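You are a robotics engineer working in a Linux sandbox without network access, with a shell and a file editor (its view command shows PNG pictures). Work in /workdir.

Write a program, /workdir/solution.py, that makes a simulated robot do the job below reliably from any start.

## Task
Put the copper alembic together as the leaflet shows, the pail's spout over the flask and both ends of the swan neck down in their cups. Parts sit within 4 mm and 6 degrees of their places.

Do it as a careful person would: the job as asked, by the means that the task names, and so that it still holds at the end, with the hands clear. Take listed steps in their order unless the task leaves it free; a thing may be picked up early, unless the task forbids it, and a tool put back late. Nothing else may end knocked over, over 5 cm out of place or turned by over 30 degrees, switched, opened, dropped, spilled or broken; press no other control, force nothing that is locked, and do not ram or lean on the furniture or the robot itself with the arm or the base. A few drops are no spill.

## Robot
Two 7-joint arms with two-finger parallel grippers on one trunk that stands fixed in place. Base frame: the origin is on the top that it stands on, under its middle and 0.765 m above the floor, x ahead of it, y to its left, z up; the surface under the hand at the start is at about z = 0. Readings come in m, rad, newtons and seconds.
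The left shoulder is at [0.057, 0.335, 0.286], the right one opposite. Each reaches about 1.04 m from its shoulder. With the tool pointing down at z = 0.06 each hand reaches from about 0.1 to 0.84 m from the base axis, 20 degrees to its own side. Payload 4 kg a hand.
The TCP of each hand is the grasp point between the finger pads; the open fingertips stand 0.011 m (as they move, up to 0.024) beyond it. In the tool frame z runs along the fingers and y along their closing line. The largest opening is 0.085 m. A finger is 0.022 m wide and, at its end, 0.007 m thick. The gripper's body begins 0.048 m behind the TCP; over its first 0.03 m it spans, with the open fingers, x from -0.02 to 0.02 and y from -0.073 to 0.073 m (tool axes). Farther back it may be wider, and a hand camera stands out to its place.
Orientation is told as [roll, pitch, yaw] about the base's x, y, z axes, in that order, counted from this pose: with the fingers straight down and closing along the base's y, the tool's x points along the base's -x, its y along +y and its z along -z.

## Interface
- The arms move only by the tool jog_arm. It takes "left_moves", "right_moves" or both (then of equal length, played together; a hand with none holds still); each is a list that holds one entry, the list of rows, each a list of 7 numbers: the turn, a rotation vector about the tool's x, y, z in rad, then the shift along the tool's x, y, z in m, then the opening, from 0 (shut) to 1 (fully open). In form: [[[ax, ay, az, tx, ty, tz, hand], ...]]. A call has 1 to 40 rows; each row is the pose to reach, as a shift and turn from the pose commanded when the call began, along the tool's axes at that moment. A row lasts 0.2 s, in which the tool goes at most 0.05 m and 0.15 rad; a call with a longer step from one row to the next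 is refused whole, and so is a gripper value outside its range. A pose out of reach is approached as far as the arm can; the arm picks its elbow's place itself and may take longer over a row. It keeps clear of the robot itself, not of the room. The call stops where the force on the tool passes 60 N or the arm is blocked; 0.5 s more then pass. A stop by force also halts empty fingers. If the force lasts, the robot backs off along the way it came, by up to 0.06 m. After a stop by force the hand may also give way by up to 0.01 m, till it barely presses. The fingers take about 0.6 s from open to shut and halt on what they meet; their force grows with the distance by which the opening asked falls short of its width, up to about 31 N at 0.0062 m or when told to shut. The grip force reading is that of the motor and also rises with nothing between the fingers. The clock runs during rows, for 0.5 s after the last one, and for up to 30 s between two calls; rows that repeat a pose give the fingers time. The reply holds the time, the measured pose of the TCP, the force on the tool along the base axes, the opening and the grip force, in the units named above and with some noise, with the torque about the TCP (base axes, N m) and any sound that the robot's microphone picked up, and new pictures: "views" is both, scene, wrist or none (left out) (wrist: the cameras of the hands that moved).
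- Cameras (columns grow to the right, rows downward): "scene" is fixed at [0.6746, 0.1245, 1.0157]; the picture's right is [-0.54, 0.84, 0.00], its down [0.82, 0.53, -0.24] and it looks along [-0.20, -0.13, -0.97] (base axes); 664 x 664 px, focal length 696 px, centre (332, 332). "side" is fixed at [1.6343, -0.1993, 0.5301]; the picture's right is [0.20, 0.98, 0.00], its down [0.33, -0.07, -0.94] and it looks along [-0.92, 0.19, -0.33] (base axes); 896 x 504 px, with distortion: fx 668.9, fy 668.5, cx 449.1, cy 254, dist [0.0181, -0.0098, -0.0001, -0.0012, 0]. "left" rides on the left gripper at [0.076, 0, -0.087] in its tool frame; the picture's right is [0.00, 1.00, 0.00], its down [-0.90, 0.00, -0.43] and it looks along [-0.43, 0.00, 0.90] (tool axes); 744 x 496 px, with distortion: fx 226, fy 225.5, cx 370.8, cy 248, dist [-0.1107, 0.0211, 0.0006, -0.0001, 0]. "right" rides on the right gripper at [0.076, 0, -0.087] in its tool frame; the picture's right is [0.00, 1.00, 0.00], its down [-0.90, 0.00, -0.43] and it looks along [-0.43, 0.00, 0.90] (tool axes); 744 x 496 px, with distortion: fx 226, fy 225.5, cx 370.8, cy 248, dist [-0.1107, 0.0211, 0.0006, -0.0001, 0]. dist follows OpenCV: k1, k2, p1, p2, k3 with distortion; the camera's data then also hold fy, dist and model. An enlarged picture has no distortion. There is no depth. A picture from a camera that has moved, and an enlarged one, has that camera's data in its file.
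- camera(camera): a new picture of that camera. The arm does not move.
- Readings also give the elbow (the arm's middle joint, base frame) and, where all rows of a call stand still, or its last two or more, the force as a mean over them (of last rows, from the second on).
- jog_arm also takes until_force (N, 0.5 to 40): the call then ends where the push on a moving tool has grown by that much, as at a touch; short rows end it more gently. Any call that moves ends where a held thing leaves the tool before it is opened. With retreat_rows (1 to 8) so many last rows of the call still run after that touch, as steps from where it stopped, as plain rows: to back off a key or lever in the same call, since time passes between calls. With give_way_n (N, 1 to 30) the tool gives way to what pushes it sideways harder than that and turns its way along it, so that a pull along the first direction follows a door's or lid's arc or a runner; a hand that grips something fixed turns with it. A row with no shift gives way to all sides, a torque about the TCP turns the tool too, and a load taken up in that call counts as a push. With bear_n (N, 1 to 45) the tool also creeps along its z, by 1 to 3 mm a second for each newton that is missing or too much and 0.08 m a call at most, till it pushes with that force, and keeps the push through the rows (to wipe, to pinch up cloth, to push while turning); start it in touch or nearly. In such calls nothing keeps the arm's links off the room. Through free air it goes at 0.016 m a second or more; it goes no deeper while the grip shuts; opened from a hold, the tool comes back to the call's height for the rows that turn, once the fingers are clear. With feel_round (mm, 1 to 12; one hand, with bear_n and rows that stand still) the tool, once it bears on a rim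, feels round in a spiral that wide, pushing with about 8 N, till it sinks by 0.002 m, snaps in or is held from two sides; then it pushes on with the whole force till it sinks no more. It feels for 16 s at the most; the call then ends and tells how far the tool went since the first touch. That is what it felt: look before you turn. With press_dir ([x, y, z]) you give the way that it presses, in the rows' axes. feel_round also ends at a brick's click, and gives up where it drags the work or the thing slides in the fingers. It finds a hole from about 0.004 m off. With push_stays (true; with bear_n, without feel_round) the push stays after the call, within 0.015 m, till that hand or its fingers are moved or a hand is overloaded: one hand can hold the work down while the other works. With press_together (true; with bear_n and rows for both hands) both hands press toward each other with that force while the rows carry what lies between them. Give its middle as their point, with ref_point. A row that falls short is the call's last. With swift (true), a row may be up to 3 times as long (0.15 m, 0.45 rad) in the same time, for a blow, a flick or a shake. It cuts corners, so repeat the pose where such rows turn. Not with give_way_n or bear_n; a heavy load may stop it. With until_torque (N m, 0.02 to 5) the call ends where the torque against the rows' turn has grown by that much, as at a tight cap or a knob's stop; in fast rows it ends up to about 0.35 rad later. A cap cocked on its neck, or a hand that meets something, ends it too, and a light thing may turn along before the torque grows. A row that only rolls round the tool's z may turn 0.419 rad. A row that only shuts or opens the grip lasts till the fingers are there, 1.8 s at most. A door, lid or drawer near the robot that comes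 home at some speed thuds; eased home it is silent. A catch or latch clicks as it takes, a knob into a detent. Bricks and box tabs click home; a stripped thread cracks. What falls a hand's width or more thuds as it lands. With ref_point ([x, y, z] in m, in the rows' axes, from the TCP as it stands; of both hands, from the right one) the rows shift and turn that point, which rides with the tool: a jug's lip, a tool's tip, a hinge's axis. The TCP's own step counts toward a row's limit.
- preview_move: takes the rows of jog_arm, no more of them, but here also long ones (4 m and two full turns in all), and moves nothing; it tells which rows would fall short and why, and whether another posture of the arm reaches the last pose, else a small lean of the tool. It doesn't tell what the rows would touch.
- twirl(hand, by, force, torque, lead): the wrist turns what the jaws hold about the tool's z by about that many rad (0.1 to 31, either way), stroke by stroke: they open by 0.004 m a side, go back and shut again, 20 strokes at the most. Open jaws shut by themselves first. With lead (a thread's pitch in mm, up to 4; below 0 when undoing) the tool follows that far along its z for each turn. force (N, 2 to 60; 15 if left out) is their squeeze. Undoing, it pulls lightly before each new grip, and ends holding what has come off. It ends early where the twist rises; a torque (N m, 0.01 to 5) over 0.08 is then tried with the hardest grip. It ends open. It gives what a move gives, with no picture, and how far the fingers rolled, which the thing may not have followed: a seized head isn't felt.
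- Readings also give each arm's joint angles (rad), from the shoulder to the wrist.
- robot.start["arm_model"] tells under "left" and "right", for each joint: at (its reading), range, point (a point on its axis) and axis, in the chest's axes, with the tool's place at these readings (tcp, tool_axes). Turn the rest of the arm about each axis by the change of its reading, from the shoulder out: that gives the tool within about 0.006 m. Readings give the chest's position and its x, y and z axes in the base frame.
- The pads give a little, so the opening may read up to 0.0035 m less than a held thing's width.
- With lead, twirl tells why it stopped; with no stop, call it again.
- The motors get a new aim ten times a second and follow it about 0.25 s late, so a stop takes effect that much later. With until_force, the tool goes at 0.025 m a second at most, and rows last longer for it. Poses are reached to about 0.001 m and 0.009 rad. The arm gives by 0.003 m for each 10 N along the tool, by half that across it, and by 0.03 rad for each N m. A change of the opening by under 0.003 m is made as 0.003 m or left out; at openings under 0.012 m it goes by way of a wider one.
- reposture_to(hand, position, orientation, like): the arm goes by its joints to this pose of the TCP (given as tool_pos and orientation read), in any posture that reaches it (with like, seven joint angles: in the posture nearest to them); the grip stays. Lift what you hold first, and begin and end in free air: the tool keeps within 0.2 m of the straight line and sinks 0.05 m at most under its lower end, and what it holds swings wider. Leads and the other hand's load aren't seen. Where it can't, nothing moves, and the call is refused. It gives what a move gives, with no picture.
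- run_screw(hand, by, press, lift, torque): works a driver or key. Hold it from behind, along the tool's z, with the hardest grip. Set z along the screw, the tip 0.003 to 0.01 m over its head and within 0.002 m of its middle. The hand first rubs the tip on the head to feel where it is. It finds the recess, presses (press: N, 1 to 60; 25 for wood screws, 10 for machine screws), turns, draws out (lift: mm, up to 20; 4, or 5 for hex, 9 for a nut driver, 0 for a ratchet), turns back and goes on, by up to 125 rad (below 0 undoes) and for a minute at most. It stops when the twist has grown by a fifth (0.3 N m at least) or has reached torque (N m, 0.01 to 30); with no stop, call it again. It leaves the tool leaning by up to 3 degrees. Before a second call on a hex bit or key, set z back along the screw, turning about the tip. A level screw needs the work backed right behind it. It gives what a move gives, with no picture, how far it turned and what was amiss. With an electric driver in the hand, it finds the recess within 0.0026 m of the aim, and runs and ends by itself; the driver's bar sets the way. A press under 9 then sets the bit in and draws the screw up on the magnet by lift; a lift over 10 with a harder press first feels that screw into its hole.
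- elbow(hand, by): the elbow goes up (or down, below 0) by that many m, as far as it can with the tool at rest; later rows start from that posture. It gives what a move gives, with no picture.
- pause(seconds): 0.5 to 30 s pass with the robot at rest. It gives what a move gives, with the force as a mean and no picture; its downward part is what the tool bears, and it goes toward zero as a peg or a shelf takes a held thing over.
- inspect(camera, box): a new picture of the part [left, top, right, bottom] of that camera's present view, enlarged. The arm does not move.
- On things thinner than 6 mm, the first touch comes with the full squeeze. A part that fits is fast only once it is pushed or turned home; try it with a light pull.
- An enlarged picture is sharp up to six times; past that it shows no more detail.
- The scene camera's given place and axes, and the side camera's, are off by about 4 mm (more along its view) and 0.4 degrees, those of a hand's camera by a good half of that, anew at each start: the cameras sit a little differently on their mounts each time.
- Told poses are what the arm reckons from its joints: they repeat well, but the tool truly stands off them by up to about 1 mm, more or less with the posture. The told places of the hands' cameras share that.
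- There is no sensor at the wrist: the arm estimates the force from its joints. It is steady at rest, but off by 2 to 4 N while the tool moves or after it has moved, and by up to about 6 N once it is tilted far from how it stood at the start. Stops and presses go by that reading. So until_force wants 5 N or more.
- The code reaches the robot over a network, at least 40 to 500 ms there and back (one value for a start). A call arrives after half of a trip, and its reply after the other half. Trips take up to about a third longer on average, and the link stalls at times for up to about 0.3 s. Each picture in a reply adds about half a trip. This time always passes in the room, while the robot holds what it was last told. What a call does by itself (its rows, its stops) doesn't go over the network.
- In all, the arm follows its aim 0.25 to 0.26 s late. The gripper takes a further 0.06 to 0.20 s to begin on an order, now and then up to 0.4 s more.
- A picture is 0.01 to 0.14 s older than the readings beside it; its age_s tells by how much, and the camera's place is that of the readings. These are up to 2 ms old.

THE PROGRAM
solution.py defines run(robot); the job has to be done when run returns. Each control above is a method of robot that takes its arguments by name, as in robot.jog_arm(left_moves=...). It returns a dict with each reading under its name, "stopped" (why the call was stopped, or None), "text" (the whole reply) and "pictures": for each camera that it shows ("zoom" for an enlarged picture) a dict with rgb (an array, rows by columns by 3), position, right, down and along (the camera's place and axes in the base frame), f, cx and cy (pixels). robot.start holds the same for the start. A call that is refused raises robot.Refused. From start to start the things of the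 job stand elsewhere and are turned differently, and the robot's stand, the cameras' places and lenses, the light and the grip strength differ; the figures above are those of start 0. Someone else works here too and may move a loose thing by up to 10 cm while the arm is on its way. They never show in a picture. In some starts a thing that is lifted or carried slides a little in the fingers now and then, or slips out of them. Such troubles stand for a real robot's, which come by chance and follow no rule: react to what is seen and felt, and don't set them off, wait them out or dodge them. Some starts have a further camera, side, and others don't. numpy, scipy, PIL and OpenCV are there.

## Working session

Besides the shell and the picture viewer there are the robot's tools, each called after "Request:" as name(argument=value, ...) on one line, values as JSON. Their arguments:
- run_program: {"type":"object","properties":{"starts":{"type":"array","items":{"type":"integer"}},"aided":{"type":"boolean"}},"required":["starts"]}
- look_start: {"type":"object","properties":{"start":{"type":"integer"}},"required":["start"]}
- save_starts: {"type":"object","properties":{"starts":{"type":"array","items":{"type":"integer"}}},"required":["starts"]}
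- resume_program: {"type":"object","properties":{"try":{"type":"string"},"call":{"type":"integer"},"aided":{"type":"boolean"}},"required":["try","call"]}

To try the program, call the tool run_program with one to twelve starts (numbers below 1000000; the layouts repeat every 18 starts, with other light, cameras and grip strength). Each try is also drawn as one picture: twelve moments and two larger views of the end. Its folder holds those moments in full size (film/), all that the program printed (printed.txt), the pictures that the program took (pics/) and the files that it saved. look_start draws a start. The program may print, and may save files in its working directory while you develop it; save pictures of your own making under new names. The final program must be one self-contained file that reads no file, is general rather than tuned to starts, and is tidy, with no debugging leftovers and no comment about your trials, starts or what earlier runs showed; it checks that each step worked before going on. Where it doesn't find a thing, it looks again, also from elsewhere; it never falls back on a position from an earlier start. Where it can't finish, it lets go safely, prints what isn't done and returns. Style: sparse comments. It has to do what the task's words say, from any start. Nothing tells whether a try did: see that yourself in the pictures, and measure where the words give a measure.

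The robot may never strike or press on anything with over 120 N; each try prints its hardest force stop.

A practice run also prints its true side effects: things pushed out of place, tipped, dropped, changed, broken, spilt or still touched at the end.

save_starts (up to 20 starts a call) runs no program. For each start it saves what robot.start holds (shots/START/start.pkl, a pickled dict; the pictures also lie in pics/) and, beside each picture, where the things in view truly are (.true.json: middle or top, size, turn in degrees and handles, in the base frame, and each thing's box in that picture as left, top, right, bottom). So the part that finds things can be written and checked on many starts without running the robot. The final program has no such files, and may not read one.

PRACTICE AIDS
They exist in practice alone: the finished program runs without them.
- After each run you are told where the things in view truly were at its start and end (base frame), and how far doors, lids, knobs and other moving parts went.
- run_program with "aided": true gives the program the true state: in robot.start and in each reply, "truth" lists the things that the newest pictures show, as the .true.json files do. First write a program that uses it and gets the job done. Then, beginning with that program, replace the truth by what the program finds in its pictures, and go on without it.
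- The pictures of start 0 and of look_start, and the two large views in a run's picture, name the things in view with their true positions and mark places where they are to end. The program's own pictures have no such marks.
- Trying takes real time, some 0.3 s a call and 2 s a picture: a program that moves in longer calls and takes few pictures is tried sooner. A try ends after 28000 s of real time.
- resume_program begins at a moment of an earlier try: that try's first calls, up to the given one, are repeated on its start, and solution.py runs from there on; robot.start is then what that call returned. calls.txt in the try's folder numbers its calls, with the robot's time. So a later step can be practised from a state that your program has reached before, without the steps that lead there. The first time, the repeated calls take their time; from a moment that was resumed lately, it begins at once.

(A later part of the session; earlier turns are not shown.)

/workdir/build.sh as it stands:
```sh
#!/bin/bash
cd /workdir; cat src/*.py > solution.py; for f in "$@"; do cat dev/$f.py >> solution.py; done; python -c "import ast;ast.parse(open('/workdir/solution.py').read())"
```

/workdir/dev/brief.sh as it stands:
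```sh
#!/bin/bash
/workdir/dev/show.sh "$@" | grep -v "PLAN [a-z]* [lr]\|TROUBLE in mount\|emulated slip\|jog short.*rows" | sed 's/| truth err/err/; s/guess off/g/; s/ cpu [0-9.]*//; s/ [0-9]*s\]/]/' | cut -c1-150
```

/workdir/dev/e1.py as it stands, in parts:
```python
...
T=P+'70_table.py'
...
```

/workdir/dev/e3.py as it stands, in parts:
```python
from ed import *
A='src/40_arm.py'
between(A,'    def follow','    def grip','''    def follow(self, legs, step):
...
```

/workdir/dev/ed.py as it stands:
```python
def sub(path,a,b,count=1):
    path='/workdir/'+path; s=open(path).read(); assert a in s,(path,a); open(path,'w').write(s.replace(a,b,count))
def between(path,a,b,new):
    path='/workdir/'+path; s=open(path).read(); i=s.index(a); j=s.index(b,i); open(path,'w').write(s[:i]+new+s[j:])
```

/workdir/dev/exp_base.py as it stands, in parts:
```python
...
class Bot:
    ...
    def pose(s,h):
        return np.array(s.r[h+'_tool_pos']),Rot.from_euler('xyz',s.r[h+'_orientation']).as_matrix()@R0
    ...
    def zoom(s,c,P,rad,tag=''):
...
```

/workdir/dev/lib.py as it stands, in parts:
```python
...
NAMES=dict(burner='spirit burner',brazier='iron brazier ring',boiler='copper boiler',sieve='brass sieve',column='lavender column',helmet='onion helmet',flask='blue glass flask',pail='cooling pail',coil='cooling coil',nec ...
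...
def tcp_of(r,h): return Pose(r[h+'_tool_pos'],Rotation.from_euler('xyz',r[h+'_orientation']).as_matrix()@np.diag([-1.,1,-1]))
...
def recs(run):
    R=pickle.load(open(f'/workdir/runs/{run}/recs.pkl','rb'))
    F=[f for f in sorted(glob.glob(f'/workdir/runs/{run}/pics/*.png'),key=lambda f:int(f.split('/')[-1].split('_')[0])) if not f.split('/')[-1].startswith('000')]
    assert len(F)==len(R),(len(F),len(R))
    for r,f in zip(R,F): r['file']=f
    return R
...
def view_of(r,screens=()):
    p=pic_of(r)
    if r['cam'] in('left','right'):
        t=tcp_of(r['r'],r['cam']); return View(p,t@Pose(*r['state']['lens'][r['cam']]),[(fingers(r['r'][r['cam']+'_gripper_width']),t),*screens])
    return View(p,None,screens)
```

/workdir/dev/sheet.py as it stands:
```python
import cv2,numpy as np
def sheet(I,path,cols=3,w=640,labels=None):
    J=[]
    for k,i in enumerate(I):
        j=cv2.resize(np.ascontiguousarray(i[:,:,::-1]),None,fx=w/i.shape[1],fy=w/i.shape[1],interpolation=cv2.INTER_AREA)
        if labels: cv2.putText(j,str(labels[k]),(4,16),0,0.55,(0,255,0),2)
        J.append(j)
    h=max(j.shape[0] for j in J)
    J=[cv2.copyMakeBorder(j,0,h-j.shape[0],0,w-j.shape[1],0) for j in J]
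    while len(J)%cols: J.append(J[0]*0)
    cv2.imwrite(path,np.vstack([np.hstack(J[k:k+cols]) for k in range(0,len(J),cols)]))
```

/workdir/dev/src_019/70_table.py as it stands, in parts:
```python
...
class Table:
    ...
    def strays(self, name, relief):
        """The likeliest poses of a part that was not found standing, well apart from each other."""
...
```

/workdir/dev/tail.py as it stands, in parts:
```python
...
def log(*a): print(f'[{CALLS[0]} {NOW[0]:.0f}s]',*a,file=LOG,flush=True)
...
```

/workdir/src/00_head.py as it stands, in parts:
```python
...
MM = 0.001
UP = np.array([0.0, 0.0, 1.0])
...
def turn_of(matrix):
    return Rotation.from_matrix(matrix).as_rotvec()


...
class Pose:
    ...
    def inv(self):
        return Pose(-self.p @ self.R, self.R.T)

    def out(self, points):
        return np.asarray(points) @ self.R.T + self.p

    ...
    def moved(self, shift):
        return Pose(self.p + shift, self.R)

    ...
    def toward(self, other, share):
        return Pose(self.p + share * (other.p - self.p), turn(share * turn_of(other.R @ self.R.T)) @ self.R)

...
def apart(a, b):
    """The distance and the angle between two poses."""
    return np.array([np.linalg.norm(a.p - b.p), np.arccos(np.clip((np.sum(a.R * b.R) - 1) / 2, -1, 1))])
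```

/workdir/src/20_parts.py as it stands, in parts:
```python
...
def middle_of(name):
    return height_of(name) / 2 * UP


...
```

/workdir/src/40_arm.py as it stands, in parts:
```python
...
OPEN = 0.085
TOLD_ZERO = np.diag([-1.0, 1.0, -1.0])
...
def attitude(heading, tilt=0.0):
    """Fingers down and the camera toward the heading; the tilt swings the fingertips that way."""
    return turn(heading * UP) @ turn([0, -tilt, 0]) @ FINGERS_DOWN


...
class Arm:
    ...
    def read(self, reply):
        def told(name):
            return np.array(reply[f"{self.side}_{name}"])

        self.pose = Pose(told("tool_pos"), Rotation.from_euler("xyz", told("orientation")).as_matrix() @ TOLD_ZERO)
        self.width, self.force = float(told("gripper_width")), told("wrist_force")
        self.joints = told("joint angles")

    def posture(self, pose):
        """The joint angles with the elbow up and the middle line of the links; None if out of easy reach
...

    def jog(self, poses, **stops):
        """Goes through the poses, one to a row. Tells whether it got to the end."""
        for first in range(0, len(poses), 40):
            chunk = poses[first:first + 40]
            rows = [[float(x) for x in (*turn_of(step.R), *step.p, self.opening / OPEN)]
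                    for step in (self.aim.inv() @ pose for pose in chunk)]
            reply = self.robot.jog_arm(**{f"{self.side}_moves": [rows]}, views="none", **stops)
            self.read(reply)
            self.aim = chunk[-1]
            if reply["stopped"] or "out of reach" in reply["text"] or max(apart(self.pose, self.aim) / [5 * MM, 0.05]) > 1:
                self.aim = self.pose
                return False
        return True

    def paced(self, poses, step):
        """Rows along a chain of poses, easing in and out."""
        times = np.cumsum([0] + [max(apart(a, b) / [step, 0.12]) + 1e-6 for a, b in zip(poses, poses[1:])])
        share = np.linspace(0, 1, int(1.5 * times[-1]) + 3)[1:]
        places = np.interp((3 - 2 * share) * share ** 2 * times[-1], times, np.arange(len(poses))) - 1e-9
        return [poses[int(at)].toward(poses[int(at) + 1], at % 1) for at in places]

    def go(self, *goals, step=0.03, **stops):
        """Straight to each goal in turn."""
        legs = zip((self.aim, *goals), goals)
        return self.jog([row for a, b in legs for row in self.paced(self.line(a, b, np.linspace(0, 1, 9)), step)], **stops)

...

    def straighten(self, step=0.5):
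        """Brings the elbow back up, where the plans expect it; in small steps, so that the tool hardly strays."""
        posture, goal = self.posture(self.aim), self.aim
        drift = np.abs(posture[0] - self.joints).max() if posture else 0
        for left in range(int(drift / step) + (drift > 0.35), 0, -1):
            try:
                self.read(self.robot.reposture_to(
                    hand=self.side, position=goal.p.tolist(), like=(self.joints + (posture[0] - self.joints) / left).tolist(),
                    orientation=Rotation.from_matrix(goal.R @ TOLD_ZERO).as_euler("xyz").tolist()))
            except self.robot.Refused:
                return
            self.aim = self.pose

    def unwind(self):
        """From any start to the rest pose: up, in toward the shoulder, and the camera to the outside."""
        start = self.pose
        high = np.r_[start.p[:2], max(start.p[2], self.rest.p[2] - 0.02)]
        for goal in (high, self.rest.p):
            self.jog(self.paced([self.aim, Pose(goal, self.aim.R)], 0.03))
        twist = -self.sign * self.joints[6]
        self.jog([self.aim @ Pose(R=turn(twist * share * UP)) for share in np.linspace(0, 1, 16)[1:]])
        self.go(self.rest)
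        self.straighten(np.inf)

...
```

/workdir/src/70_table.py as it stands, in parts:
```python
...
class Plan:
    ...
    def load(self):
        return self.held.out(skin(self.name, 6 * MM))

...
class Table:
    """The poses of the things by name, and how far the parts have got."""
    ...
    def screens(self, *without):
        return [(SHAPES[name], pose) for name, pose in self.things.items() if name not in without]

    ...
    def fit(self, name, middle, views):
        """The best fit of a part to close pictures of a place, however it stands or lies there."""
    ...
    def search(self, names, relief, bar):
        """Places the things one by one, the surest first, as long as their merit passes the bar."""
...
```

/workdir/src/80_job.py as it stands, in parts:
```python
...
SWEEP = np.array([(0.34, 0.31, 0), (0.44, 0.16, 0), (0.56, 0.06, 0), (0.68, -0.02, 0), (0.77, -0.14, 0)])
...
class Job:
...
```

Request:
run_program(starts=[61,62,63,64], aided=true)

```text
start 61: the program ran to its end; ended at 1082 s after 455 calls; force stops 0; side effects: none; picture: runs/023_start61/film.png
truly, at the start (base frame, m): alembic stand middle [0.471, -0.008, 0.049], turned 135.0 degrees; spirit burner middle [0.716, -0.064, 0.028], turned -44.0 degrees; onion helmet middle [0.654, -0.121, 0.042], turned 135.0 degrees; iron brazier ring middle [0.796, 0.006, 0.037], turned 135.0 degrees; lavender column middle [0.699, -0.185, 0.038], turned 48.0 degrees; copper boiler middle [0.797, -0.134, 0.052], turned 135.0 degrees; swan neck middle [0.31, 0.176, 0.075], turned 134.0 degrees; brass sieve middle [0.669, 0.056, 0.015], turned 93.0 degrees; cooling coil middle [0.398, 0.199, 0.061], turned 134.0 degrees; cooling pail middle [0.429, 0.323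, 0.046], turned -128.0 degrees; blue glass flask middle [0.274, 0.296, 0.036], turned -77.0 degrees; alembic leaflet middle [0.302, -0.173, 0.133], turned 141.0 degrees; alembic part tray middle [0.379, 0.284, 0.043], turned 134.0 degrees; flower bunch middle [0.606, -0.421, 0.254], turned 45.0 degrees; flower jug middle [0.633, -0.423, 0.101], turned -5.0 degrees
truly, at the end (base frame, m): alembic stand middle [0.52, 0.019, 0.049], turned 137.0 degrees; spirit burner middle [0.607, 0.116, 0.015], turned 17.0 degrees; onion helmet middle [0.643, -0.138, 0.042], turned 130.0 degrees; iron brazier ring middle [0.74, -0.021, 0.04], turned 140.0 degrees; lavender column middle [0.678, 0.053, 0.029], turned -59.0 degrees; copper boiler middle [0.789, -0.141, 0.052], turned 135.0 degrees; swan neck middle [0.334, 0.203, 0.022], turned -173.0 degrees; brass sieve middle [0.638, 0.142, 0.012], turned 62.0 degrees; cooling coil middle [0.603, 0.085, 0.054], turned 164.0 degrees; cooling pail middle [0.578, 0.141, 0.023], turned -77.0 degrees; blue glass flask middle [0.371, 0.246, 0.026], turned -31.0 degrees; alembic leaflet middle [0.302, -0.173, 0.133], turned 141.0 degrees; flower bunch middle [0.606, -0.421, 0.254], turned 45.0 degrees; alembic part tray middle [0.379, 0.284, 0.043], turned 134.0 degrees
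Not in place: burner, brazier, boiler, sieve, column, helmet, flask, pail, coil, neck.

start 62: the program ran to its end; ended at 1188 s after 463 calls; force stops 0; side effects: none; picture: runs/023_start62/film.png
truly, at the start (base frame, m): alembic stand middle [0.503, -0.052, 0.049], turned 131.0 degrees; spirit burner middle [0.649, -0.023, 0.02], turned 142.0 degrees; onion helmet middle [0.687, -0.161, 0.042], turned 134.0 degrees; iron brazier ring middle [0.831, -0.036, 0.037], turned 134.0 degrees; lavender column middle [0.748, -0.248, 0.038], turned 134.0 degrees; copper boiler middle [0.83, -0.176, 0.052], turned 134.0 degrees; swan neck middle [0.336, 0.139, 0.075], turned 134.0 degrees; brass sieve middle [0.748, -0.078, 0.023], turned 55.0 degrees; cooling coil middle [0.466, 0.216, 0.061], turned 137.0 degrees; cooling pail middle [0.405, 0.359, 0.046], turned 178.0 degrees; blue glass flask middle [0.317, 0.256, 0.036], turned -29.0 degrees; alembic leaflet middle [0.306, -0.209, 0.133], turned 125.0 degrees; alembic part tray middle [0.405, 0.248, 0.043], turned 134.0 degrees; flower bunch middle [0.641, -0.456, 0.254], turned 45.0 degrees; flower jug middle [0.668, -0.458, 0.101], turned -5.0 degrees
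truly, at the end (base frame, m): alembic stand middle [0.503, -0.052, 0.049], turned 131.0 degrees; spirit burner middle [0.63, -0.015, 0.02], turned 146.0 degrees; onion helmet middle [0.7, -0.127, 0.042], turned 132.0 degrees; iron brazier ring middle [0.876, -0.03, 0.041], turned 128.0 degrees; lavender column middle [0.74, -0.249, 0.038], turned 132.0 degrees; copper boiler middle [0.852, -0.158, 0.052], turned 136.0 degrees; swan neck middle [0.462, 0.173, 0.017], turned 136.0 degrees; brass sieve middle [0.776, -0.031, 0.026], turned 51.0 degrees; cooling coil middle [0.503, 0.236, 0.061], turned 146.0 degrees; cooling pail middle [0.577, 0.202, 0.022], turned 145.0 degrees; blue glass flask middle [0.355, 0.044, 0.028], turned -17.0 degrees; alembic leaflet middle [0.306, -0.209, 0.133], turned 125.0 degrees; alembic part tray middle [0.404, 0.248, 0.043], turned 134.0 degrees; flower bunch middle [0.641, -0.456, 0.254], turned 45.0 degrees
Not in place: burner, brazier, boiler, sieve, column, helmet, flask, pail, coil, neck.

start 63: the program ran to its end; ended at 1154 s after 477 calls; force stops 0; side effects: none; picture: runs/023_start63/film.png
truly, at the start (base frame, m): alembic stand middle [0.44, -0.04, 0.049], turned 135.0 degrees; spirit burner middle [0.597, 0.011, 0.02], turned 145.0 degrees; onion helmet middle [0.608, -0.163, 0.042], turned 134.0 degrees; iron brazier ring middle [0.752, -0.039, 0.037], turned 134.0 degrees; lavender column middle [0.685, 0.046, 0.03], turned 78.0 degrees; copper boiler middle [0.729, -0.21, 0.052], turned 122.0 degrees; swan neck middle [0.274, 0.141, 0.075], turned 134.0 degrees; brass sieve middle [0.68, -0.094, 0.023], turned 134.0 degrees; cooling coil middle [0.363, 0.164, 0.061], turned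 134.0 degrees; cooling pail middle [0.476, 0.288, 0.046], turned 8.0 degrees; blue glass flask middle [0.309, 0.281, 0.036], turned 11.0 degrees; flower bunch middle [0.57, -0.456, 0.254], turned 45.0 degrees; alembic part tray middle [0.344, 0.249, 0.043], turned 134.0 degrees; flower jug middle [0.598, -0.458, 0.101], turned -5.0 degrees; teapot lid middle [0.675, -0.796, 0.146], turned 45.0 degrees; teapot middle [0.68, -0.791, 0.074], turned 41.0 degrees
truly, at the end (base frame, m): alembic stand middle [0.44, -0.04, 0.049], turned 135.0 degrees; spirit burner middle [0.495, 0.056, 0.02], turned 138.0 degrees; onion helmet middle [0.618, -0.127, 0.042], turned 131.0 degrees; iron brazier ring middle [0.742, -0.053, 0.037], turned 135.0 degrees; lavender column middle [0.54, 0.235, 0.028], turned 130.0 degrees; copper boiler middle [0.685, -0.23, 0.052], turned 113.0 degrees; swan neck middle [0.348, 0.125, 0.02], turned 122.0 degrees; brass sieve middle [0.7, -0.139, 0.023], turned 134.0 degrees; cooling coil middle [0.43, 0.249, 0.034], turned 176.0 degrees; cooling pail middle [0.484, 0.311, 0.051], turned -1.0 degrees; blue glass flask middle [0.485, 0.155, 0.028], turned 8.0 degrees; alembic leaflet middle [0.264, -0.227, 0.133], turned 123.0 degrees; flower bunch middle [0.57, -0.456, 0.254], turned 45.0 degrees; alembic part tray middle [0.344, 0.249, 0.043], turned 134.0 degrees
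Not in place: burner, brazier, boiler, sieve, column, helmet, flask, pail, coil, neck.

start 64: the program ran to its end; ended at 985 s after 394 calls; force stops 0; side effects: none; picture: runs/023_start64/film.png
truly, at the start (base frame, m): alembic stand middle [0.511, -0.04, 0.049], turned 135.0 degrees; spirit burner middle [0.675, 0.02, 0.02], turned -97.0 degrees; onion helmet middle [0.679, -0.151, 0.042], turned 134.0 degrees; iron brazier ring middle [0.822, -0.026, 0.037], turned 134.0 degrees; lavender column middle [0.74, -0.238, 0.038], turned 134.0 degrees; copper boiler middle [0.821, -0.166, 0.052], turned 134.0 degrees; swan neck middle [0.345, 0.141, 0.075], turned 134.0 degrees; brass sieve middle [0.873, -0.094, 0.023], turned -38.0 degrees; cooling coil middle [0.329, 0.286, 0.061], turned -68.0 degrees; cooling pail middle [0.444, 0.345, 0.046], turned -96.0 degrees; blue glass flask middle [0.397, 0.158, 0.036], turned -2.0 degrees; flower bunch middle [0.641, -0.456, 0.254], turned 45.0 degrees; alembic leaflet middle [0.344, -0.194, 0.133], turned 138.0 degrees; flower jug middle [0.668, -0.458, 0.101], turned -5.0 degrees; alembic part tray middle [0.414, 0.249, 0.043], turned 134.0 degrees; alembic part tray middle [0.796, -0.135, 0.007], turned 134.0 degrees
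truly, at the end (base frame, m): alembic stand middle [0.511, -0.04, 0.049], turned 135.0 degrees; spirit burner middle [0.589, 0.009, 0.02], turned -99.0 degrees; onion helmet middle [0.657, -0.124, 0.046], turned 115.0 degrees; iron brazier ring middle [0.776, -0.063, 0.037], turned 134.0 degrees; lavender column middle [0.788, -0.18, 0.038], turned 137.0 degrees; copper boiler middle [0.428, 0.037, 0.065], turned 171.0 degrees; swan neck middle [0.345, 0.14, 0.075], turned 134.0 degrees; brass sieve middle [0.576, 0.07, 0.015], turned -48.0 degrees; cooling coil middle [0.335, 0.2, 0.034], turned 48.0 degrees; cooling pail middle [0.388, 0.191, 0.03], turned -122.0 degrees; blue glass flask middle [0.427, 0.132, 0.036], turned -4.0 degrees; alembic leaflet middle [0.344, -0.194, 0.133], turned 138.0 degrees; alembic part tray middle [0.414, 0.249, 0.043], turned 134.0 degrees; flower bunch middle [0.641, -0.456, 0.254], turned 45.0 degrees
Not in place: burner, brazier, boiler, sieve, column, helmet, flask, pail, coil, neck.
```

```bash
cd /workdir && ./build.sh; for r in runs/023_*; do echo == $r; sed 's/  */ /g; s/\[ /[/g; s/\. / /g; s/\.\]/]/g' $r/log.txt | grep "STUDY\|sits\|trouble\|TROUBLE\|jog short" | sed 's/| truth err/err/; s/guess off/g/; s/ [0-9]*s\]/]/; s/ at \[[^]]*\]//; s/ off .*//; s/\[[0-9]*\] *//; s/STUDY //; s/sits //' | tr '\n' ';' ; echo; done
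```

```text
== runs/023_start61
burner None e0.11 s0.97;burner None e0.12 s0.97;jog short left [7.5 0.3] joints [0.13, 1.01, -0.24, 1.12, -0.44, 1.23, 2.01] goal [566 20 98] rows 17;TROUBLE in look : the left arm was stopped on its way;jog short left [8.2 0.5] joints [0.16, 0.36, -0.06, 1.85, -0.55, 0.86, 1.33] goal [469 114 223] rows 16;TROUBLE in look : the left arm was stopped on its way;flask None e0.30 s1.00;flask None e0.29 s0.98;brazier None e0.08 s0.98;brazier None e0.10 s0.95;brazier None e0.10 s0.97;pail None e0.33 s0.98;pail None e0.22 s0.97;pail None e0.22 s0.97;burner e1.55 lean 133 g 9 err [-1 -1 0] tilt 132 cpu 3;brazier e0.81 lean 176 g 21 err [-1 -0 -5] tilt 4 cpu 8;boiler e1.09 lean 0 g 20 err [-0 -0 -1] tilt 0 cpu 8;sieve e1.59 lean 127 g 3 err [0 -2 1] tilt 127 cpu 3;column e0.47 lean 106 g 6 err [-14 20 16] tilt 91 cpu 7;helmet e1.23 lean 1 g 7 err [1 -0 -0] tilt 0 cpu 6;flask e1.28 lean 23 g 3 err [-0 -1 1] tilt 23 cpu 4;pail e1.24 lean 91 g 8 err [-1 -1 1] tilt 90 cpu 7;coil e0.75 lean 45 g 14 err [-0 -1 0] tilt 45 cpu 10;neck e1.16 lean 97 g 5 err [0 2 0] tilt 97 cpu 14;
== runs/023_start62
burner None e0.85 s0.88;burner None e0.94 s0.83;burner False e0.99 s0.91;flask False e0.98 s0.96;flask None e0.64 s0.81;flask None e0.85 s0.94;brazier None e0.47 s0.94;brazier None e0.44 s0.87;brazier None e0.52 s1.00;pail None e0.41 s0.93;pail None e0.38 s0.89;pail None e0.31 s0.96;burner e1.30 lean 2 g 13 err [-1 -0 -1] tilt 0 cpu 3;brazier e1.03 lean 6 g 6 err [-0 0 -1] tilt 6 cpu 8;boiler e1.30 lean 0 g 3 err [0 0 -0] tilt 0 cpu 9;sieve e1.30 lean 9 g 11 err [-0 0 0] tilt 9 cpu 3;column e1.31 lean 1 g 6 err [1 0 -1] tilt 0 cpu 7;helmet e1.13 lean 1 g 16 err [1 0 -1] tilt 0 cpu 6;flask e1.25 lean 1 g 7 err [-0 1 2] tilt 0 cpu 4;pail e0.00 lean 91 g 21 err [17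 -12 -3] tilt 90 cpu 8;coil e0.89 lean 0 g 3 err [-1 1 0] tilt 0 cpu 10;neck e0.50 lean 72 g 7 err [-6 -4 11] tilt 89 cpu 13;
== runs/023_start63
burner None e0.79 s0.98;burner None e0.80 s1.00;burner None e0.83 s0.93;flask None e0.62 s1.00;flask None e0.69 s0.82;flask None e0.86 s0.84;brazier None e0.35 s0.98;brazier None e0.44 s0.99;brazier None e0.34 s0.95;pail None e0.32 s0.94;pail None e0.32 s0.94;pail None e0.31 s0.94;burner e1.47 lean 0 g 17 err [-0 -0 -0] tilt 0 cpu 3;brazier e1.03 lean 0 g 13 err [-0 -1 -1] tilt 0 cpu 8;boiler e1.37 lean 0 g 7 err [-0 -0 -0] tilt 0 cpu 9;sieve e1.30 lean 0 g 11 err [0 -0 -0] tilt 0 cpu 3;column e1.34 lean 90 g 8 err [-0 -1 0] tilt 90 cpu 6;helmet e1.12 lean 0 g 4 err [0 -1 -0] tilt 0 cpu 6;flask e1.09 lean 1 g 13 err [0 -0 -2] tilt 0 cpu 4;pail e1.00 lean 5 g 9 err [-2 -0 -3] tilt 9 cpu 8;coil e0.82 lean 90 g 5 err [0 1 -2] tilt 90 cpu 10;neck e0.83 lean 96 g 30 err [-0 -2 3] tilt 93 cpu 14;
== runs/023_start64
burner None e0.76 s0.99;burner None e0.72 s0.99;burner None e0.93 s0.90;flask None e0.68 s0.82;flask None e0.59 s0.82;flask None e0.85 s0.96;brazier None e0.36 s0.94;brazier None e0.35 s0.93;brazier None e0.37 s0.95;pail None e0.30 s0.97;pail None e0.32 s0.95;pail None e0.27 s0.96;burner e1.45 lean 0 g 10 err [0 0 -2] tilt 0 cpu 3;TROUBLE in believe : the brazier is not where it was;trouble the brazier is not where it was;jog short left [11.7 1.2] joints [0.09, 1.2, -0.67, 0.9, -0.09, 0.48, -0.1] goal [808 -81 136] rows 17;trouble the left arm was stopped on its way;jog short left [13.2 1 ] joints [0.67, 1.26, 0.04, 0.43, 0.31, 0.83, -0.54] goal [812 -163 148] rows 14;TROUBLE in free_hands : the left arm was stopped on its way;jog short left [32.2 5 ] joints [1.0, 0.56, -0.01, 1.74, 0.79, 1.03, -1.96] goal [462 19 167] rows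 12;TROUBLE in look : the left arm was stopped on its way;trouble the left arm was stopped on its way;jog short left [6.1 0.4] joints [1.0, 0.57, -0.01, 1.73, 0.79, 1.02, -1.96] goal [460 45 187] rows 3;jog short left [22.8 5.1] joints [0.98, 0.48, -0.04, 1.7, 0.74, 1.03, -1.87] goal [462 41 243] rows 5;column e1.45 lean 0 g 20 err [1 -0 0] tilt 0 cpu 7;helmet e1.23 lean 11 g 12 err [1 -1 -0] tilt 11 cpu 6;flask e1.20 lean 1 g 3 err [0 0 -2] tilt 0 cpu 4;pail e1.12 lean 90 g 1 err [1 0 1] tilt 90 cpu 8;coil e0.88 lean 90 g 4 err [1 1 -3] tilt 90 cpu 9;jog short left [8.9 0.6] joints [0.06, 0.38, 0.33, 2.02, -0.61, 1.12, 1.48] goal [379 254 171] rows 20;trouble the left arm was stopped on its way;jog short left [8.5 0.4] joints [0.79, 0.36, 0.22, 1.88, -0.04, 1.07, 0.26] goal [347 139 186] rows 19;TROUBLE in free_hands : the left arm was stopped on its way;
```

```bash
cd /workdir && grep -B2 -A2 "jog short" runs/023_start61/log.txt | sed 's/  */ /g' | cut -c1-170; echo; grep -B1 -A1 "jog short" runs/023_start64/log.txt | sed 's/  */ /g' | cut -c1-170; grep -c "jog short" runs/01[5-8]*/log.txt | grep -v ":0"
```

```text
[76 194s] straighten right [0.0, -0.39, 0.21, 1.97, -0.25, 1.42, -0.38] -> [-0.36, -0.37, 0.01, 1.97, -0.34, 1.47, -0.21]
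[79 202s] straighten left [-0.06, 0.38, -0.37, 1.82, -0.38, 0.84, 1.17] -> [0.18, 0.35, -0.03, 1.82, -0.54, 0.9, 1.31]
[80 206s] jog short left [7.5 0.3] joints [0.13, 1.01, -0.24, 1.12, -0.44, 1.23, 2.01] goal [566. 20. 98.] rows 17
[80 206s] TROUBLE in look : the left arm was stopped on its way
[81 210s] jog short left [8.2 0.5] joints [0.16, 0.36, -0.06, 1.85, -0.55, 0.86, 1.33] goal [469. 114. 223.] rows 16
[81 210s] TROUBLE in look : the left arm was stopped on its way
[84 218s] straighten left [1.25, 0.49, 0.53, 1.89, -0.38, 0.3, -0.02] -> [0.89, 0.46, 0.02, 1.88, 0.48, 0.31, -0.81]

[179 447s] MOVED iron brazier ring [0.782, -0.077, 0.037] 135.0 -> [0.779, -0.068, 0.037] 135.0 0
[179 447s] jog short left [11.7 1.2] joints [0.09, 1.2, -0.67, 0.9, -0.09, 0.48, -0.1] goal [808. -81. 136.] rows 17
[179 447s] trouble the left arm was stopped on its way
[181 452s] MOVED iron brazier ring [0.779, -0.068, 0.037] 135.0 -> [0.776, -0.063, 0.037] 134.0 0
[181 452s] jog short left [13.2 1. ] joints [0.67, 1.26, 0.04, 0.43, 0.31, 0.83, -0.54] goal [ 812. -163. 148.] rows 14
[181 452s] TROUBLE in free_hands : the left arm was stopped on its way
--
[209 524s] MOVED copper boiler [0.36, 0.153, 0.231] 173.0 -> [0.457, 0.047, 0.144] 173.0 19
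[209 524s] jog short left [32.2 5. ] joints [1.0, 0.56, -0.01, 1.74, 0.79, 1.03, -1.96] goal [462. 19. 167.] rows 12
[209 524s] TROUBLE in look : the left arm was stopped on its way
--
[210 530s] MOVED copper boiler [0.457, 0.047, 0.144] 173.0 -> [0.455, 0.047, 0.144] 171.0 15
[210 530s] jog short left [6.1 0.4] joints [1.0, 0.57, -0.01, 1.73, 0.79, 1.02, -1.96] goal [460. 45. 187.] rows 3
[211 532s] MOVED copper boiler [0.455, 0.047, 0.144] 171.0 -> [0.463, 0.064, 0.071] 163.0 39
[211 532s] jog short left [22.8 5.1] joints [0.98, 0.48, -0.04, 1.7, 0.74, 1.03, -1.87] goal [462. 41. 243.] rows 5
[212 534s] MOVED copper boiler [0.463, 0.064, 0.071] 163.0 -> [0.428, 0.037, 0.065] 171.0 0
--
[378 946s] see take neck : neck e1.05 s0.93 shift [-0.3 -0.4 -0. ] vs truth [ 0.6 -0.1 -0. ] yaw -1
[380 953s] jog short left [8.9 0.6] joints [0.06, 0.38, 0.33, 2.02, -0.61, 1.12, 1.48] goal [379. 254. 171.] rows 20
[380 953s] trouble the left arm was stopped on its way
[382 959s] jog short left [8.5 0.4] joints [0.79, 0.36, 0.22, 1.88, -0.04, 1.07, 0.26] goal [347. 139. 186.] rows 19
[382 959s] TROUBLE in free_hands : the left arm was stopped on its way
```

```bash
cd /workdir && cat runs/*/log.txt | grep '!!' | sed 's/^\[[^]]*\] *!! //; s/ at \[.*//; s/[-0-9.]\+/N/g; s/left\|right/S/g' | sort | uniq -c | sort -rn | cut -c1-330 | head -20; sed 's/  */ /g' runs/020_start58/log.txt | awk -F'[][]' '$2+0>=1338 && $2+0<=1343' | cut -c1-260; grep -n -B3 -A3 "TROUBLE" runs/018_start41/log.txt | sed 's/  */ /g' | cut -c1-170 | tail -22; grep "MOVED alembic stand" runs/023*/log.txt
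```

```text
     36 jog_arm None ['heard: thud']
     16 jog_arm stopped in row N (S hand): the held thing S the tool; the commanded pose is now the measured one []
     16 jog_arm stopped in row N (S hand): the force on the tool changed by as much as was asked; the commanded pose now lies on the row's line, as far along as the tool got []
      2 jog_arm stopped in row N (S hand): the held thing S the tool; the commanded pose is now the measured one ['heard: thud']
      2 jog_arm None ['heard: thud, thud']
      2 jog_arm None ['S hand out of reach, approached as far as the arm can: row N (row N: the arm would meet the other arm; short by N m and N rad)']
      1 jog_arm stopped in row N (S hand): the held thing S the tool; the commanded pose is now the measured one ["S joints allow a turn about the tool's z of: [N, N]", 'stopped in row N (S hand): the held thing S the tool; the commanded pose is now the measured one']
      1 jog_arm stopped in row N (S hand): the force on the tool passed its limit at N N (the readings are from after the stop) (hand on the other arm); the commanded pose is now the measured one ['stops so far: N, the hardest at N N']
      1 jog_arm None ['S hand out of reach, approached as far as the arm can: row N (row N: the arm would meet the other arm; short by N m and N rad)', 'stops so far: N, the hardest at N N']
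[1338 3276s] guarded False err [ 1.3 -0.3 5.2] F [-1.2 -4.4 8.2] lag [-0.1 0.6 -0.3]
[1339 3276s] hand e0.91 s0.90 shift [-0.4 0. -2.1] turn [ 0. -0.3 -0. ] w 10.5 SLID
[1341 3282s] guarded False err [-0.5 -1.2 6.1] F [-1.9 -4.8 16. ] lag [-1.3 -0.8 2.1]
[1342 3282s] hand e0.92 s0.90 shift [ 0.5 0. -0.5] turn [ 0.1 -0.6 -0. ] w 10.5 
[1343 3284s] jog short right [11.5 1.2] joints [0.28, 0.24, 0.15, 2.01, -1.42, 0.58, 1.86] goal [566. -96. 318.] rows 3
44-[99 234s] guarded True err [0.4 0.7 1.2] F [-1.6 2.1 3.8]
45-[103 239s] sits boiler True e1.50 s1.00 off [-0.1 -0.2 -0.4] lean 0.3 vs truth [-0. -0.8 -0.4] yaw -134 [0.067, 0.155]
46-[103 239s] PLAN sieve none cpu 0.2
47:[103 239s] TROUBLE in detour : there is no room to handle the sieve
48-[105 259s] straighten right [-0.66, 0.54, -1.0, 2.08, 0.0, 0.27, 0.8] -> [0.04, 0.33, -0.02, 2.11, -1.1, 0.54, 1.82]
49-[106 259s] sits boiler True e1.44 s1.00 off [ 0.6 0.3 -0.3] lean 0.1 vs truth [ 0.6 -0.3 -0.3] yaw -134 [0.067, 0.155]
50-[108 267s] straighten right [0.12, -0.4, 0.26, 1.97, -0.21, 1.41, -0.45] -> [-0.36, -0.37, 0.01, 1.97, -0.34, 1.47, -0.21]
51:[115 278s] TROUBLE in look : the left arm was stopped on its way
52-[117 281s] sits boiler True e1.47 s1.00 off [ 1.2 1.8 -0.2] lean 0.4 vs truth [ 1.2 1.2 -0.2] yaw -134 [0.067, 0.155]
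53-[123 293s] straighten left [1.27, 0.37, 0.37, 1.52, 0.34, 1.18, -1.45] -> [1.02, 0.36, -0.0, 1.52, 0.49, 1.23, -1.58]
54-[128 298s] SEARCH 1.0 siev 111|colu 159|helm 148|flas 123|pail 168|coil 105 E4|neck 130 cpu 16
runs/023_start61/log.txt:[67 176s]    MOVED alembic stand [0.471, -0.008, 0.049] 135.0 -> [0.523, 0.022, 0.049] 135.0 0
runs/023_start61/log.txt:[399 938s]    MOVED alembic stand [0.523, 0.022, 0.049] 135.0 -> [0.52, 0.019, 0.049] 137.0 0
```

```bash
cd /workdir && cat > dev/k10.py <<'E'
import re,glob,numpy as np
np.set_printoptions(precision=2,suppress=True)
L=[];E=[]
for f in sorted(glob.glob('/workdir/runs/02[03]*/log.txt')+glob.glob('/workdir/runs/019*/log.txt')):
    for l in open(f):
        m=re.search(r'guarded (\w+) err \[(.*?)\] F \[(.*?)\] lag \[(.*?)\]',l)
        if m: L.append(np.fromstring(m[4],sep=' ')); E.append(np.fromstring(m[2],sep=' '))
L=np.array(L);E=np.array(E); print(len(L),'lag mean',L.mean(0),'sd',L.std(0),'p95',np.percentile(np.hypot(*L[:,:2].T),[50,90,99]),'err xy',np.percentile(np.hypot(*E[:,:2].T),[50,90,99]),'corr',[np.corrcoef(L[:,k],E[:,k])[0,1].round(2) for k in (0,1)])
E
python dev/k10.py; cat > dev/script.py <<'E'
job=Job(robot); arm=job.arms[0]; arm.unwind(); out=[]
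rng=np.random.default_rng(0)
for k in range(10):
    goal=Pose((rng.uniform(0.35,0.65),rng.uniform(0.1,0.3),rng.uniform(0.25,0.33)),attitude(rng.uniform(-0.6,0.6),rng.uniform(0,0.5)))
    arm.go(goal); a=(arm.pose.p-goal.p)*1e3
    P=arm.posture(goal)
    if not P: continue
    r=robot.reposture_to(hand='left',position=goal.p.tolist(),like=P[0].tolist(),orientation=Rotation.from_matrix(goal.R@TOLD_ZERO).as_euler('xyz').tolist()); arm.read(r)
    if k==0: print(r['text'][:120],[l for l in r['text'].split('\n') if not l.startswith(('time','left_','right_','chest'))])
    b=(arm.pose.p-goal.p)*1e3
    cs=[]
    for d in ((0.01,0,0),(-0.01,0,0),(0,0.01,0),(0,-0.01,0),(0,0,0.01),(0,0,-0.01)):
        arm.go(goal.moved(d),goal); cs.append((arm.pose.p-goal.p)*1e3)
    print('jog',a,'repost',b,'mean after',np.mean(cs,0),'sd',np.std(cs,0))
E
./build.sh tail resume
```

```text
346 lag mean [ 0.07  0.05 -0.06] sd [0.6  0.72 0.85] p95 [0.67 1.49 2.61] err xy [0.67 1.53 2.83] corr [np.float64(0.74), np.float64(0.83)]
```

Request:
run_program(starts=[61], aided=true)

```text
start 61: the program ran to its end; ended at 137 s after 85 calls; force stops 0; side effects: none; picture: runs/024_start61/film.png
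truly, at the start (base frame, m): alembic stand middle [0.471, -0.008, 0.049], turned 135.0 degrees; spirit burner middle [0.716, -0.064, 0.028], turned -44.0 degrees; onion helmet middle [0.654, -0.121, 0.042], turned 135.0 degrees; iron brazier ring middle [0.796, 0.006, 0.037], turned 135.0 degrees; lavender column middle [0.699, -0.185, 0.038], turned 48.0 degrees; copper boiler middle [0.797, -0.134, 0.052], turned 135.0 degrees; swan neck middle [0.31, 0.176, 0.075], turned 134.0 degrees; brass sieve middle [0.669, 0.056, 0.015], turned 93.0 degrees; cooling coil middle [0.398, 0.199, 0.061], turned 134.0 degrees; cooling pail middle [0.429, 0.323, 0.046], turned -128.0 degrees; blue glass flask middle [0.274, 0.296, 0.036], turned -77.0 degrees; alembic leaflet middle [0.302, -0.173, 0.133], turned 141.0 degrees; alembic part tray middle [0.379, 0.284, 0.043], turned 134.0 degrees; flower bunch middle [0.606, -0.421, 0.254], turned 45.0 degrees; flower jug middle [0.633, -0.423, 0.101], turned -5.0 degrees
truly, at the end (base frame, m): alembic stand middle [0.471, -0.008, 0.049], turned 135.0 degrees; spirit burner middle [0.716, -0.064, 0.028], turned -44.0 degrees; onion helmet middle [0.654, -0.121, 0.042], turned 135.0 degrees; iron brazier ring middle [0.796, 0.006, 0.037], turned 135.0 degrees; lavender column middle [0.699, -0.185, 0.038], turned 48.0 degrees; copper boiler middle [0.797, -0.134, 0.052], turned 135.0 degrees; swan neck middle [0.31, 0.176, 0.075], turned 134.0 degrees; brass sieve middle [0.669, 0.056, 0.015], turned 93.0 degrees; cooling coil middle [0.398, 0.199, 0.061], turned 134.0 degrees; cooling pail middle [0.429, 0.323, 0.046], turned -128.0 degrees; blue glass flask middle [0.274, 0.296, 0.036], turned -77.0 degrees; alembic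 leaflet middle [0.302, -0.173, 0.133], turned 141.0 degrees; flower bunch middle [0.606, -0.421, 0.254], turned 45.0 degrees; flower jug middle [0.633, -0.423, 0.101], turned -5.0 degrees; alembic part tray middle [0.379, 0.284, 0.043], turned 134.0 degrees; alembic part tray middle [0.771, -0.104, 0.007], turned 135.0 degrees
time: 20.4
left_tool_pos: [0.5413, 0.1541, 0.2527]
left_orientation: [0.0, 0.403, 2.564]
left_wrist_force: [-0.6, -0.4,  []
jog [0.4 0.7 0.4] repost [ 0.2  0.1 -0.6] mean after [-0.   0.  -0.2] sd [0.2 0.2 0.3]
jog [-0.2 -0.1  0.1] repost [-0.3 -0.   0. ] mean after [ 0.3 -0.  -0.1] sd [0.2 0.2 0.2]
jog [-0.7 -0.3 -0.4] repost [-0.7 -0.5  0.1] mean after [-0.2 -0.1 -0. ] sd [0.2 0.2 0.2]
jog [-0.5  0.2  0.2] repost [-0.3 -0.1 -0. ] mean after [-0.1  0.2 -0.1] sd [0.3 0.2 0.2]
jog [-0.1 -0.7  0.5] repost [ 0.  -0.2  0.4] mean after [0.2 0.1 0.1] sd [0.2 0.4 0.2]
jog [ 0.6 -0.  -0.5] repost [ 0.4 -0.3 -0.4] mean after [-0.1  0.1 -0.2] sd [0.2 0.3 0.2]
jog [-0.5 -0.4 -0.5] repost [-0.6  0.  -0.2] mean after [-0.  -0.1 -0.2] sd [0.2 0.2 0.2]
jog [-0.7  0.3  0.2] repost [-0.3  0.3  0. ] mean after [-0.3 -0.1 -0.1] sd [0.2 0.3 0.4]
jog [-0.2 -0.4 -0.2] repost [ 0.  -0.4  0.2] mean after [-0.   0.1 -0. ] sd [0.2 0.3 0.4]
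jog [ 0.3 -0.1 -0.6] repost [-0.3 -0.4 -0.1] mean after [-0.1 -0.1  0.1] sd [0.2 0.  0.2]
```

```bash
cd /workdir && cat > dev/script.py <<'E'
r=robot.start
def say(r): print([np.round(r[k],4).tolist() for k in ('left_tool_pos','left_orientation','left_wrist_force','left_joint angles','left_elbow','right_tool_pos')],[l for l in r['text'].split('\n') if not l.startswith(('time','left_','right_','chest'))])
say(r); say(robot.pause(seconds=2)); say(robot.jog_arm(left_moves=[[[0,0,0,0,0,0,1]]*3],views='none')); robot.camera(camera='scene')
E
./build.sh tail resume; sed -n 110,117p runs/018_start41/calls.txt
```

```text
110 269.5 s inspect
111 272.3 s jog_arm
112 272.4 s inspect
113 275.0 s jog_arm
114 275.1 s inspect
115 277.7 s jog_arm
116 280.8 s jog_arm
117 280.9 s inspect
```

Request:
resume_program(try="018_start41", call=115, aided=true)

```text
start 41: the program ran to its end; ended at 282 s after 3 calls; force stops 0; side effects: none; picture: runs/025_start41/film.png
truly, at the start (base frame, m): alembic stand middle [0.511, -0.04, 0.049], turned 135.0 degrees; spirit burner middle [0.711, 0.032, 0.02], turned 54.0 degrees; onion helmet middle [0.678, -0.163, 0.042], turned 134.0 degrees; iron brazier ring middle [0.823, -0.039, 0.037], turned 134.0 degrees; lavender column middle [0.759, -0.257, 0.038], turned 64.0 degrees; copper boiler middle [0.821, -0.179, 0.052], turned 134.0 degrees; swan neck middle [0.345, 0.141, 0.075], turned 134.0 degrees; brass sieve middle [0.767, 0.089, 0.015], turned 171.0 degrees; cooling coil middle [0.335, 0.228, 0.061], turned -149.0 degrees; cooling pail middle [0.459, 0.293, 0.046], turned -57.0 degrees; blue glass flask middle [0.364, 0.323, 0.036], turned -104.0 degrees; alembic leaflet middle [0.358, -0.21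, 0.133], turned 127.0 degrees; flower bunch middle [0.641, -0.456, 0.254], turned 45.0 degrees; alembic part tray middle [0.414, 0.249, 0.043], turned 134.0 degrees; flower jug middle [0.668, -0.458, 0.101], turned -5.0 degrees; alembic part tray middle [0.795, -0.148, 0.007], turned 134.0 degrees
truly, at the end (base frame, m): alembic stand middle [0.51, -0.04, 0.049], turned 135.0 degrees; spirit burner middle [0.559, -0.088, 0.038], turned 53.0 degrees; onion helmet middle [0.678, -0.163, 0.042], turned 134.0 degrees; iron brazier ring middle [0.559, -0.088, 0.047], turned -165.0 degrees; lavender column middle [0.759, -0.257, 0.038], turned 64.0 degrees; copper boiler middle [0.559, -0.088, 0.111], turned 149.0 degrees; swan neck middle [0.345, 0.141, 0.075], turned 134.0 degrees; brass sieve middle [0.767, 0.089, 0.015], turned 171.0 degrees; cooling coil middle [0.335, 0.228, 0.061], turned -149.0 degrees; cooling pail middle [0.459, 0.293, 0.046], turned -57.0 degrees; blue glass flask middle [0.364, 0.323, 0.036], turned -104.0 degrees; alembic leaflet middle [0.358, -0.21, 0.133], turned 127.0 degrees; alembic part tray middle [0.795, -0.148, 0.007], turned 134.0 degrees; flower bunch middle [0.641, -0.456, 0.254], turned 45.0 degrees; alembic part tray middle [0.414, 0.249, 0.043], turned 134.0 degrees
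[[0.6285, 0.0096, 0.3134], [0.0, 0.174, 2.627], [-0.2, -0.4, 1.1], [0.428, 0.759, -0.239, 0.745, 0.178, 1.477, -0.073], [0.3252, 0.2148, 0.592], [0.2703, -0.2999, 0.3802]] ["left joints allow a turn about the tool's z of: [3.316, -3.142]"]
[[0.6288, 0.0105, 0.3134], [0.0, 0.176, 2.627], [-0.4, -0.5, 1.0], [0.426, 0.757, -0.239, 0.749, 0.176, 1.473, -0.073], [0.3249, 0.216, 0.5931], [0.2703, -0.2999, 0.3802]] []
[[0.6288, 0.0105, 0.3134], [0.0, 0.176, 2.627], [-0.4, -0.5, 1.0], [0.426, 0.757, -0.239, 0.749, 0.176, 1.473, -0.073], [0.3249, 0.216, 0.5931], [0.2703, -0.2999, 0.3802]] ["left joints allow a turn about the tool's z of: [3.316, -3.142]"]
```

```bash
cd /workdir/dev && cat > k11.py <<'E'
from lib import *
for run in ('018_start41','020_start57'):
  R=pickle.load(open(f'/workdir/runs/{run}/recs.pkl','rb'))
  for r in R:
    if r['tag'] in('survey','furniture') and r['call']<128 and r['cam'] in('left','right'):
        c=(tcp_of(r['r'],r['cam'])@Pose(*r['state']['lens'][r['cam']])).p; d=c-SWEEP[np.argmin(np.linalg.norm(SWEEP-c,axis=1))]-0.42*UP
        if np.linalg.norm(d)<0.02: print(r['call'],r['cam'][0],np.round(d*1e3,1),end='; ')
  print()
E
python k11.py; sed 's/  */ /g' ../runs/018_start41/log.txt | awk -F'[][]' '$2+0>=60 && $2+0<=108' | grep "guarded\|straighten left\|PLAN" | cut -c1-150
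```

```text
21 l [-0.7  0.1 -1. ]; 22 l [-0.7  0.1 -1. ]; 25 l [-0.3  1.1  0.1]; 26 l [-0.3  1.1  0.1]; 29 l [-0.4 -0.7 -0.3]; 30 l [-0.4 -0.7 -0.3]; 32 l [ 0.3  0.3 -0.5]; 33 l [ 0.3  0.3 -0.5]; 37 r [ 0.5 -1.3  0.6]; 38 r [ 0.5 -1.3  0.6]; 110 l [ 2.7  1.1 -4. ]; 112 l [ 2.   0.2 -4. ]; 114 l [ 2.2 -0.7 -5.1]; 
27 l [-0.9  1.   0.7]; 30 l [ 0.4  0.2 -0.2]; 33 l [-0.1 -0.7  0.3]; 35 l [ 0.8  1.  -0.6]; 43 r [-0.7  1.   0.4]; 49 l [ 0.4 -1.1 -0.2]; 52 l [ 0.2 -0.4 -0.5]; 55 l [-0.2 -0.   0.5]; 57 l [ 0.2 -0.  -1.3]; 65 r [ 0.3  0.9 -0.4]; 90 l [-0.7  0.9 -0.9]; 93 l [-0.1  0.2 -0.5]; 96 l [-0.2  0.4  0.2]; 98 l [-0.3 -1.  -0.5]; 106 r [-0.   0.3  0.1]; 112 l [ 0.2 -0.4 -0.5]; 115 l [ 0.5 -0.5 -0.3]; 118 l [0.2 0.1 0.2]; 120 l [-0.6 -0.4 -0.9]; 
[60 155s] guarded True err [ 0.3 -0.6 1.7] F [-1. 1.1 8.9]
[67 174s] PLAN brazier right [820. -40. 62.] head 15->76 tilt 20->20 cost cpu 0.1
[71 180s] guarded True err [-0.3 -0.5 -0.5] F [-0.3 1.8 1.3]
[81 201s] guarded True err [ 0.1 -0.5 1.1] F [-1.4 1.3 0.9]
[85 205s] PLAN boiler right [ 816. -179. 99.] head -0->15 tilt 20->20 cost cpu 0.1
[90 217s] guarded True err [-0.2 0.2 -0.8] F [0.3 1.1 0.6]
[99 234s] guarded True err [0.4 0.7 1.2] F [-1.6 2.1 3.8]
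[103 239s] PLAN sieve none cpu 0.2
```

```bash
cd /workdir/dev && cat > k12.py <<'E'
from ed import *
between('src/40_arm.py','    def jog(','    def paced(','''    def jog(self, poses, **stops):
        """Goes through the poses, one to a row. Tells whether it got to the end."""
        for first in range(0, len(poses), 40):
            start, chunk = self.aim, poses[first:first + 40]
            rows = [[float(x) for x in (*turn_of(step.R), *step.p, self.opening / OPEN)]
                    for step in (start.inv() @ pose for pose in chunk)]
            reply = self.robot.jog_arm(**{f"{self.side}_moves": [rows]}, views="none", **stops)
            self.read(reply)
            self.aim, way = chunk[-1], chunk[-1].p - start.p
            halted = reply["stopped"] or "out of reach" in reply["text"]
            if "on the row's line" in str(halted):
                self.aim = start.toward(self.aim, (self.pose.p - start.p) @ way / (way @ way))
            elif halted:
                self.aim = self.pose
            if halted or max(apart(self.pose, self.aim) / [8 * MM, 0.05]) > 1:
                return False
        return True

''')
between('src/40_arm.py','    def straighten(','    def unwind(','''    def straighten(self, step=0.5):
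        """Brings the elbow back up, where the plans expect it, in steps so small that the tool hardly strays.
        This also clears what error the relative moves have gathered."""
        posture, goal = self.posture(self.aim), self.aim
        if posture is None:
            return
        drift = np.abs(posture[0] - self.joints).max()
        for left in range(int(drift / step) + (drift > 0.35 or apart(self.pose, goal)[0] > 1.6 * MM), 0, -1):
            try:
                self.read(self.robot.reposture_to(
                    hand=self.side, position=goal.p.tolist(), like=(self.joints + (posture[0] - self.joints) / left).tolist(),
                    orientation=Rotation.from_matrix(goal.R @ TOLD_ZERO).as_euler("xyz").tolist()))
            except self.robot.Refused:
                return

''')
E
python k12.py; cat > h6.py <<'E'
from lib import *
import time
def cases(runs):
    for run in runs:
        R=pickle.load(open(f'/workdir/runs/{run}/recs.pkl','rb'))
        if run.startswith('022'):
            for r,f in zip(R,sorted(glob.glob(f'/workdir/runs/{run}/pics/*zoom.png'))): r['file']=f
        else: R=recs(run)
        for i,r in enumerate(R):
            if 'spot' in r: yield run,r['tag'].split()[1],R[i-2:i+1]
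def load(n,A):
    st=A[-1]['state']; tb=Table({k:Pose(*p) for k,p in st['things'].items() if k!=n})
    return tb,A[-1]['spot'],[view_of(r,tb.screens(n,'rack')) for r in A]
if __name__=='__main__':
  k=0; only=sys.argv[2].split(',')
  for run,n,A in cases(sys.argv[3:]):
    if only!=['all'] and n+run[-2:] not in only: continue
    tb,g,V=load(n,A); T=A[-1]['truth'][NAMES[n]]; off=np.linalg.norm((g-T['centre'])[:2])
    k+=1
    if sys.argv[1]!='x' and k%2!=int(sys.argv[1]): continue
    t=time.time(); f=tb.fit(n,g,V); m=f.pose.out(middle_of(n)+[0.0153*(n=='pail'),0,0]); e=(m-T['centre'])*1e3; lean=np.degrees(f.pose.lean)
    bad=np.abs(e).max()>3.5 or abs(lean-T['tilt'])>5
    print(('BAD ' if off<0.06 else 'false ')*int(bad)+n+run[-2:],'e%.2f'%f.evidence,*([np.round(e),'lean %.0f/%d'%(lean,T['tilt'])] if bad else []),'%.0fs'%(time.time()-t),end='; ',flush=True)
E
cat > k13.py <<'E'
from h6 import *
ims=[]
for run,n,A in cases(['023_start61','023_start62']):
    if n+run[-2:] in ('brazier61','column61','pail62','neck62'):
        tb,g,V=load(n,A); T=A[-1]['truth'][NAMES[n]]; print(n,T['centre'],T['tilt'],T['foot_top_z'],[np.round(v.camera.p,2).tolist() for v in V])
        ims.append(np.hstack([cv2.resize(v.rgb,(400,270),interpolation=cv2.INTER_AREA) for v in V]))
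cv2.imwrite('o.png',np.vstack(ims)[:,:,::-1])
E
python k13.py
```

```text
brazier [0.74, -0.021, 0.04] 4 [0.008, 0.072] [[0.74, -0.04, 0.24], [0.62, -0.09, 0.24], [0.72, 0.08, 0.24]]
column [0.652, 0.093, 0.028] 91 [-0.012, 0.068] [[0.64, 0.1, 0.24], [0.53, 0.05, 0.24], [0.6, 0.22, 0.24]]
pail [0.577, 0.202, 0.022] 90 [-0.024, 0.068] [[0.58, 0.21, 0.24], [0.54, 0.1, 0.24], [0.59, 0.33, 0.24]]
neck [0.462, 0.173, 0.017] 89 [0.007, 0.027] [[0.46, 0.17, 0.24], [0.36, 0.11, 0.28], [0.44, 0.25, 0.28]]
```

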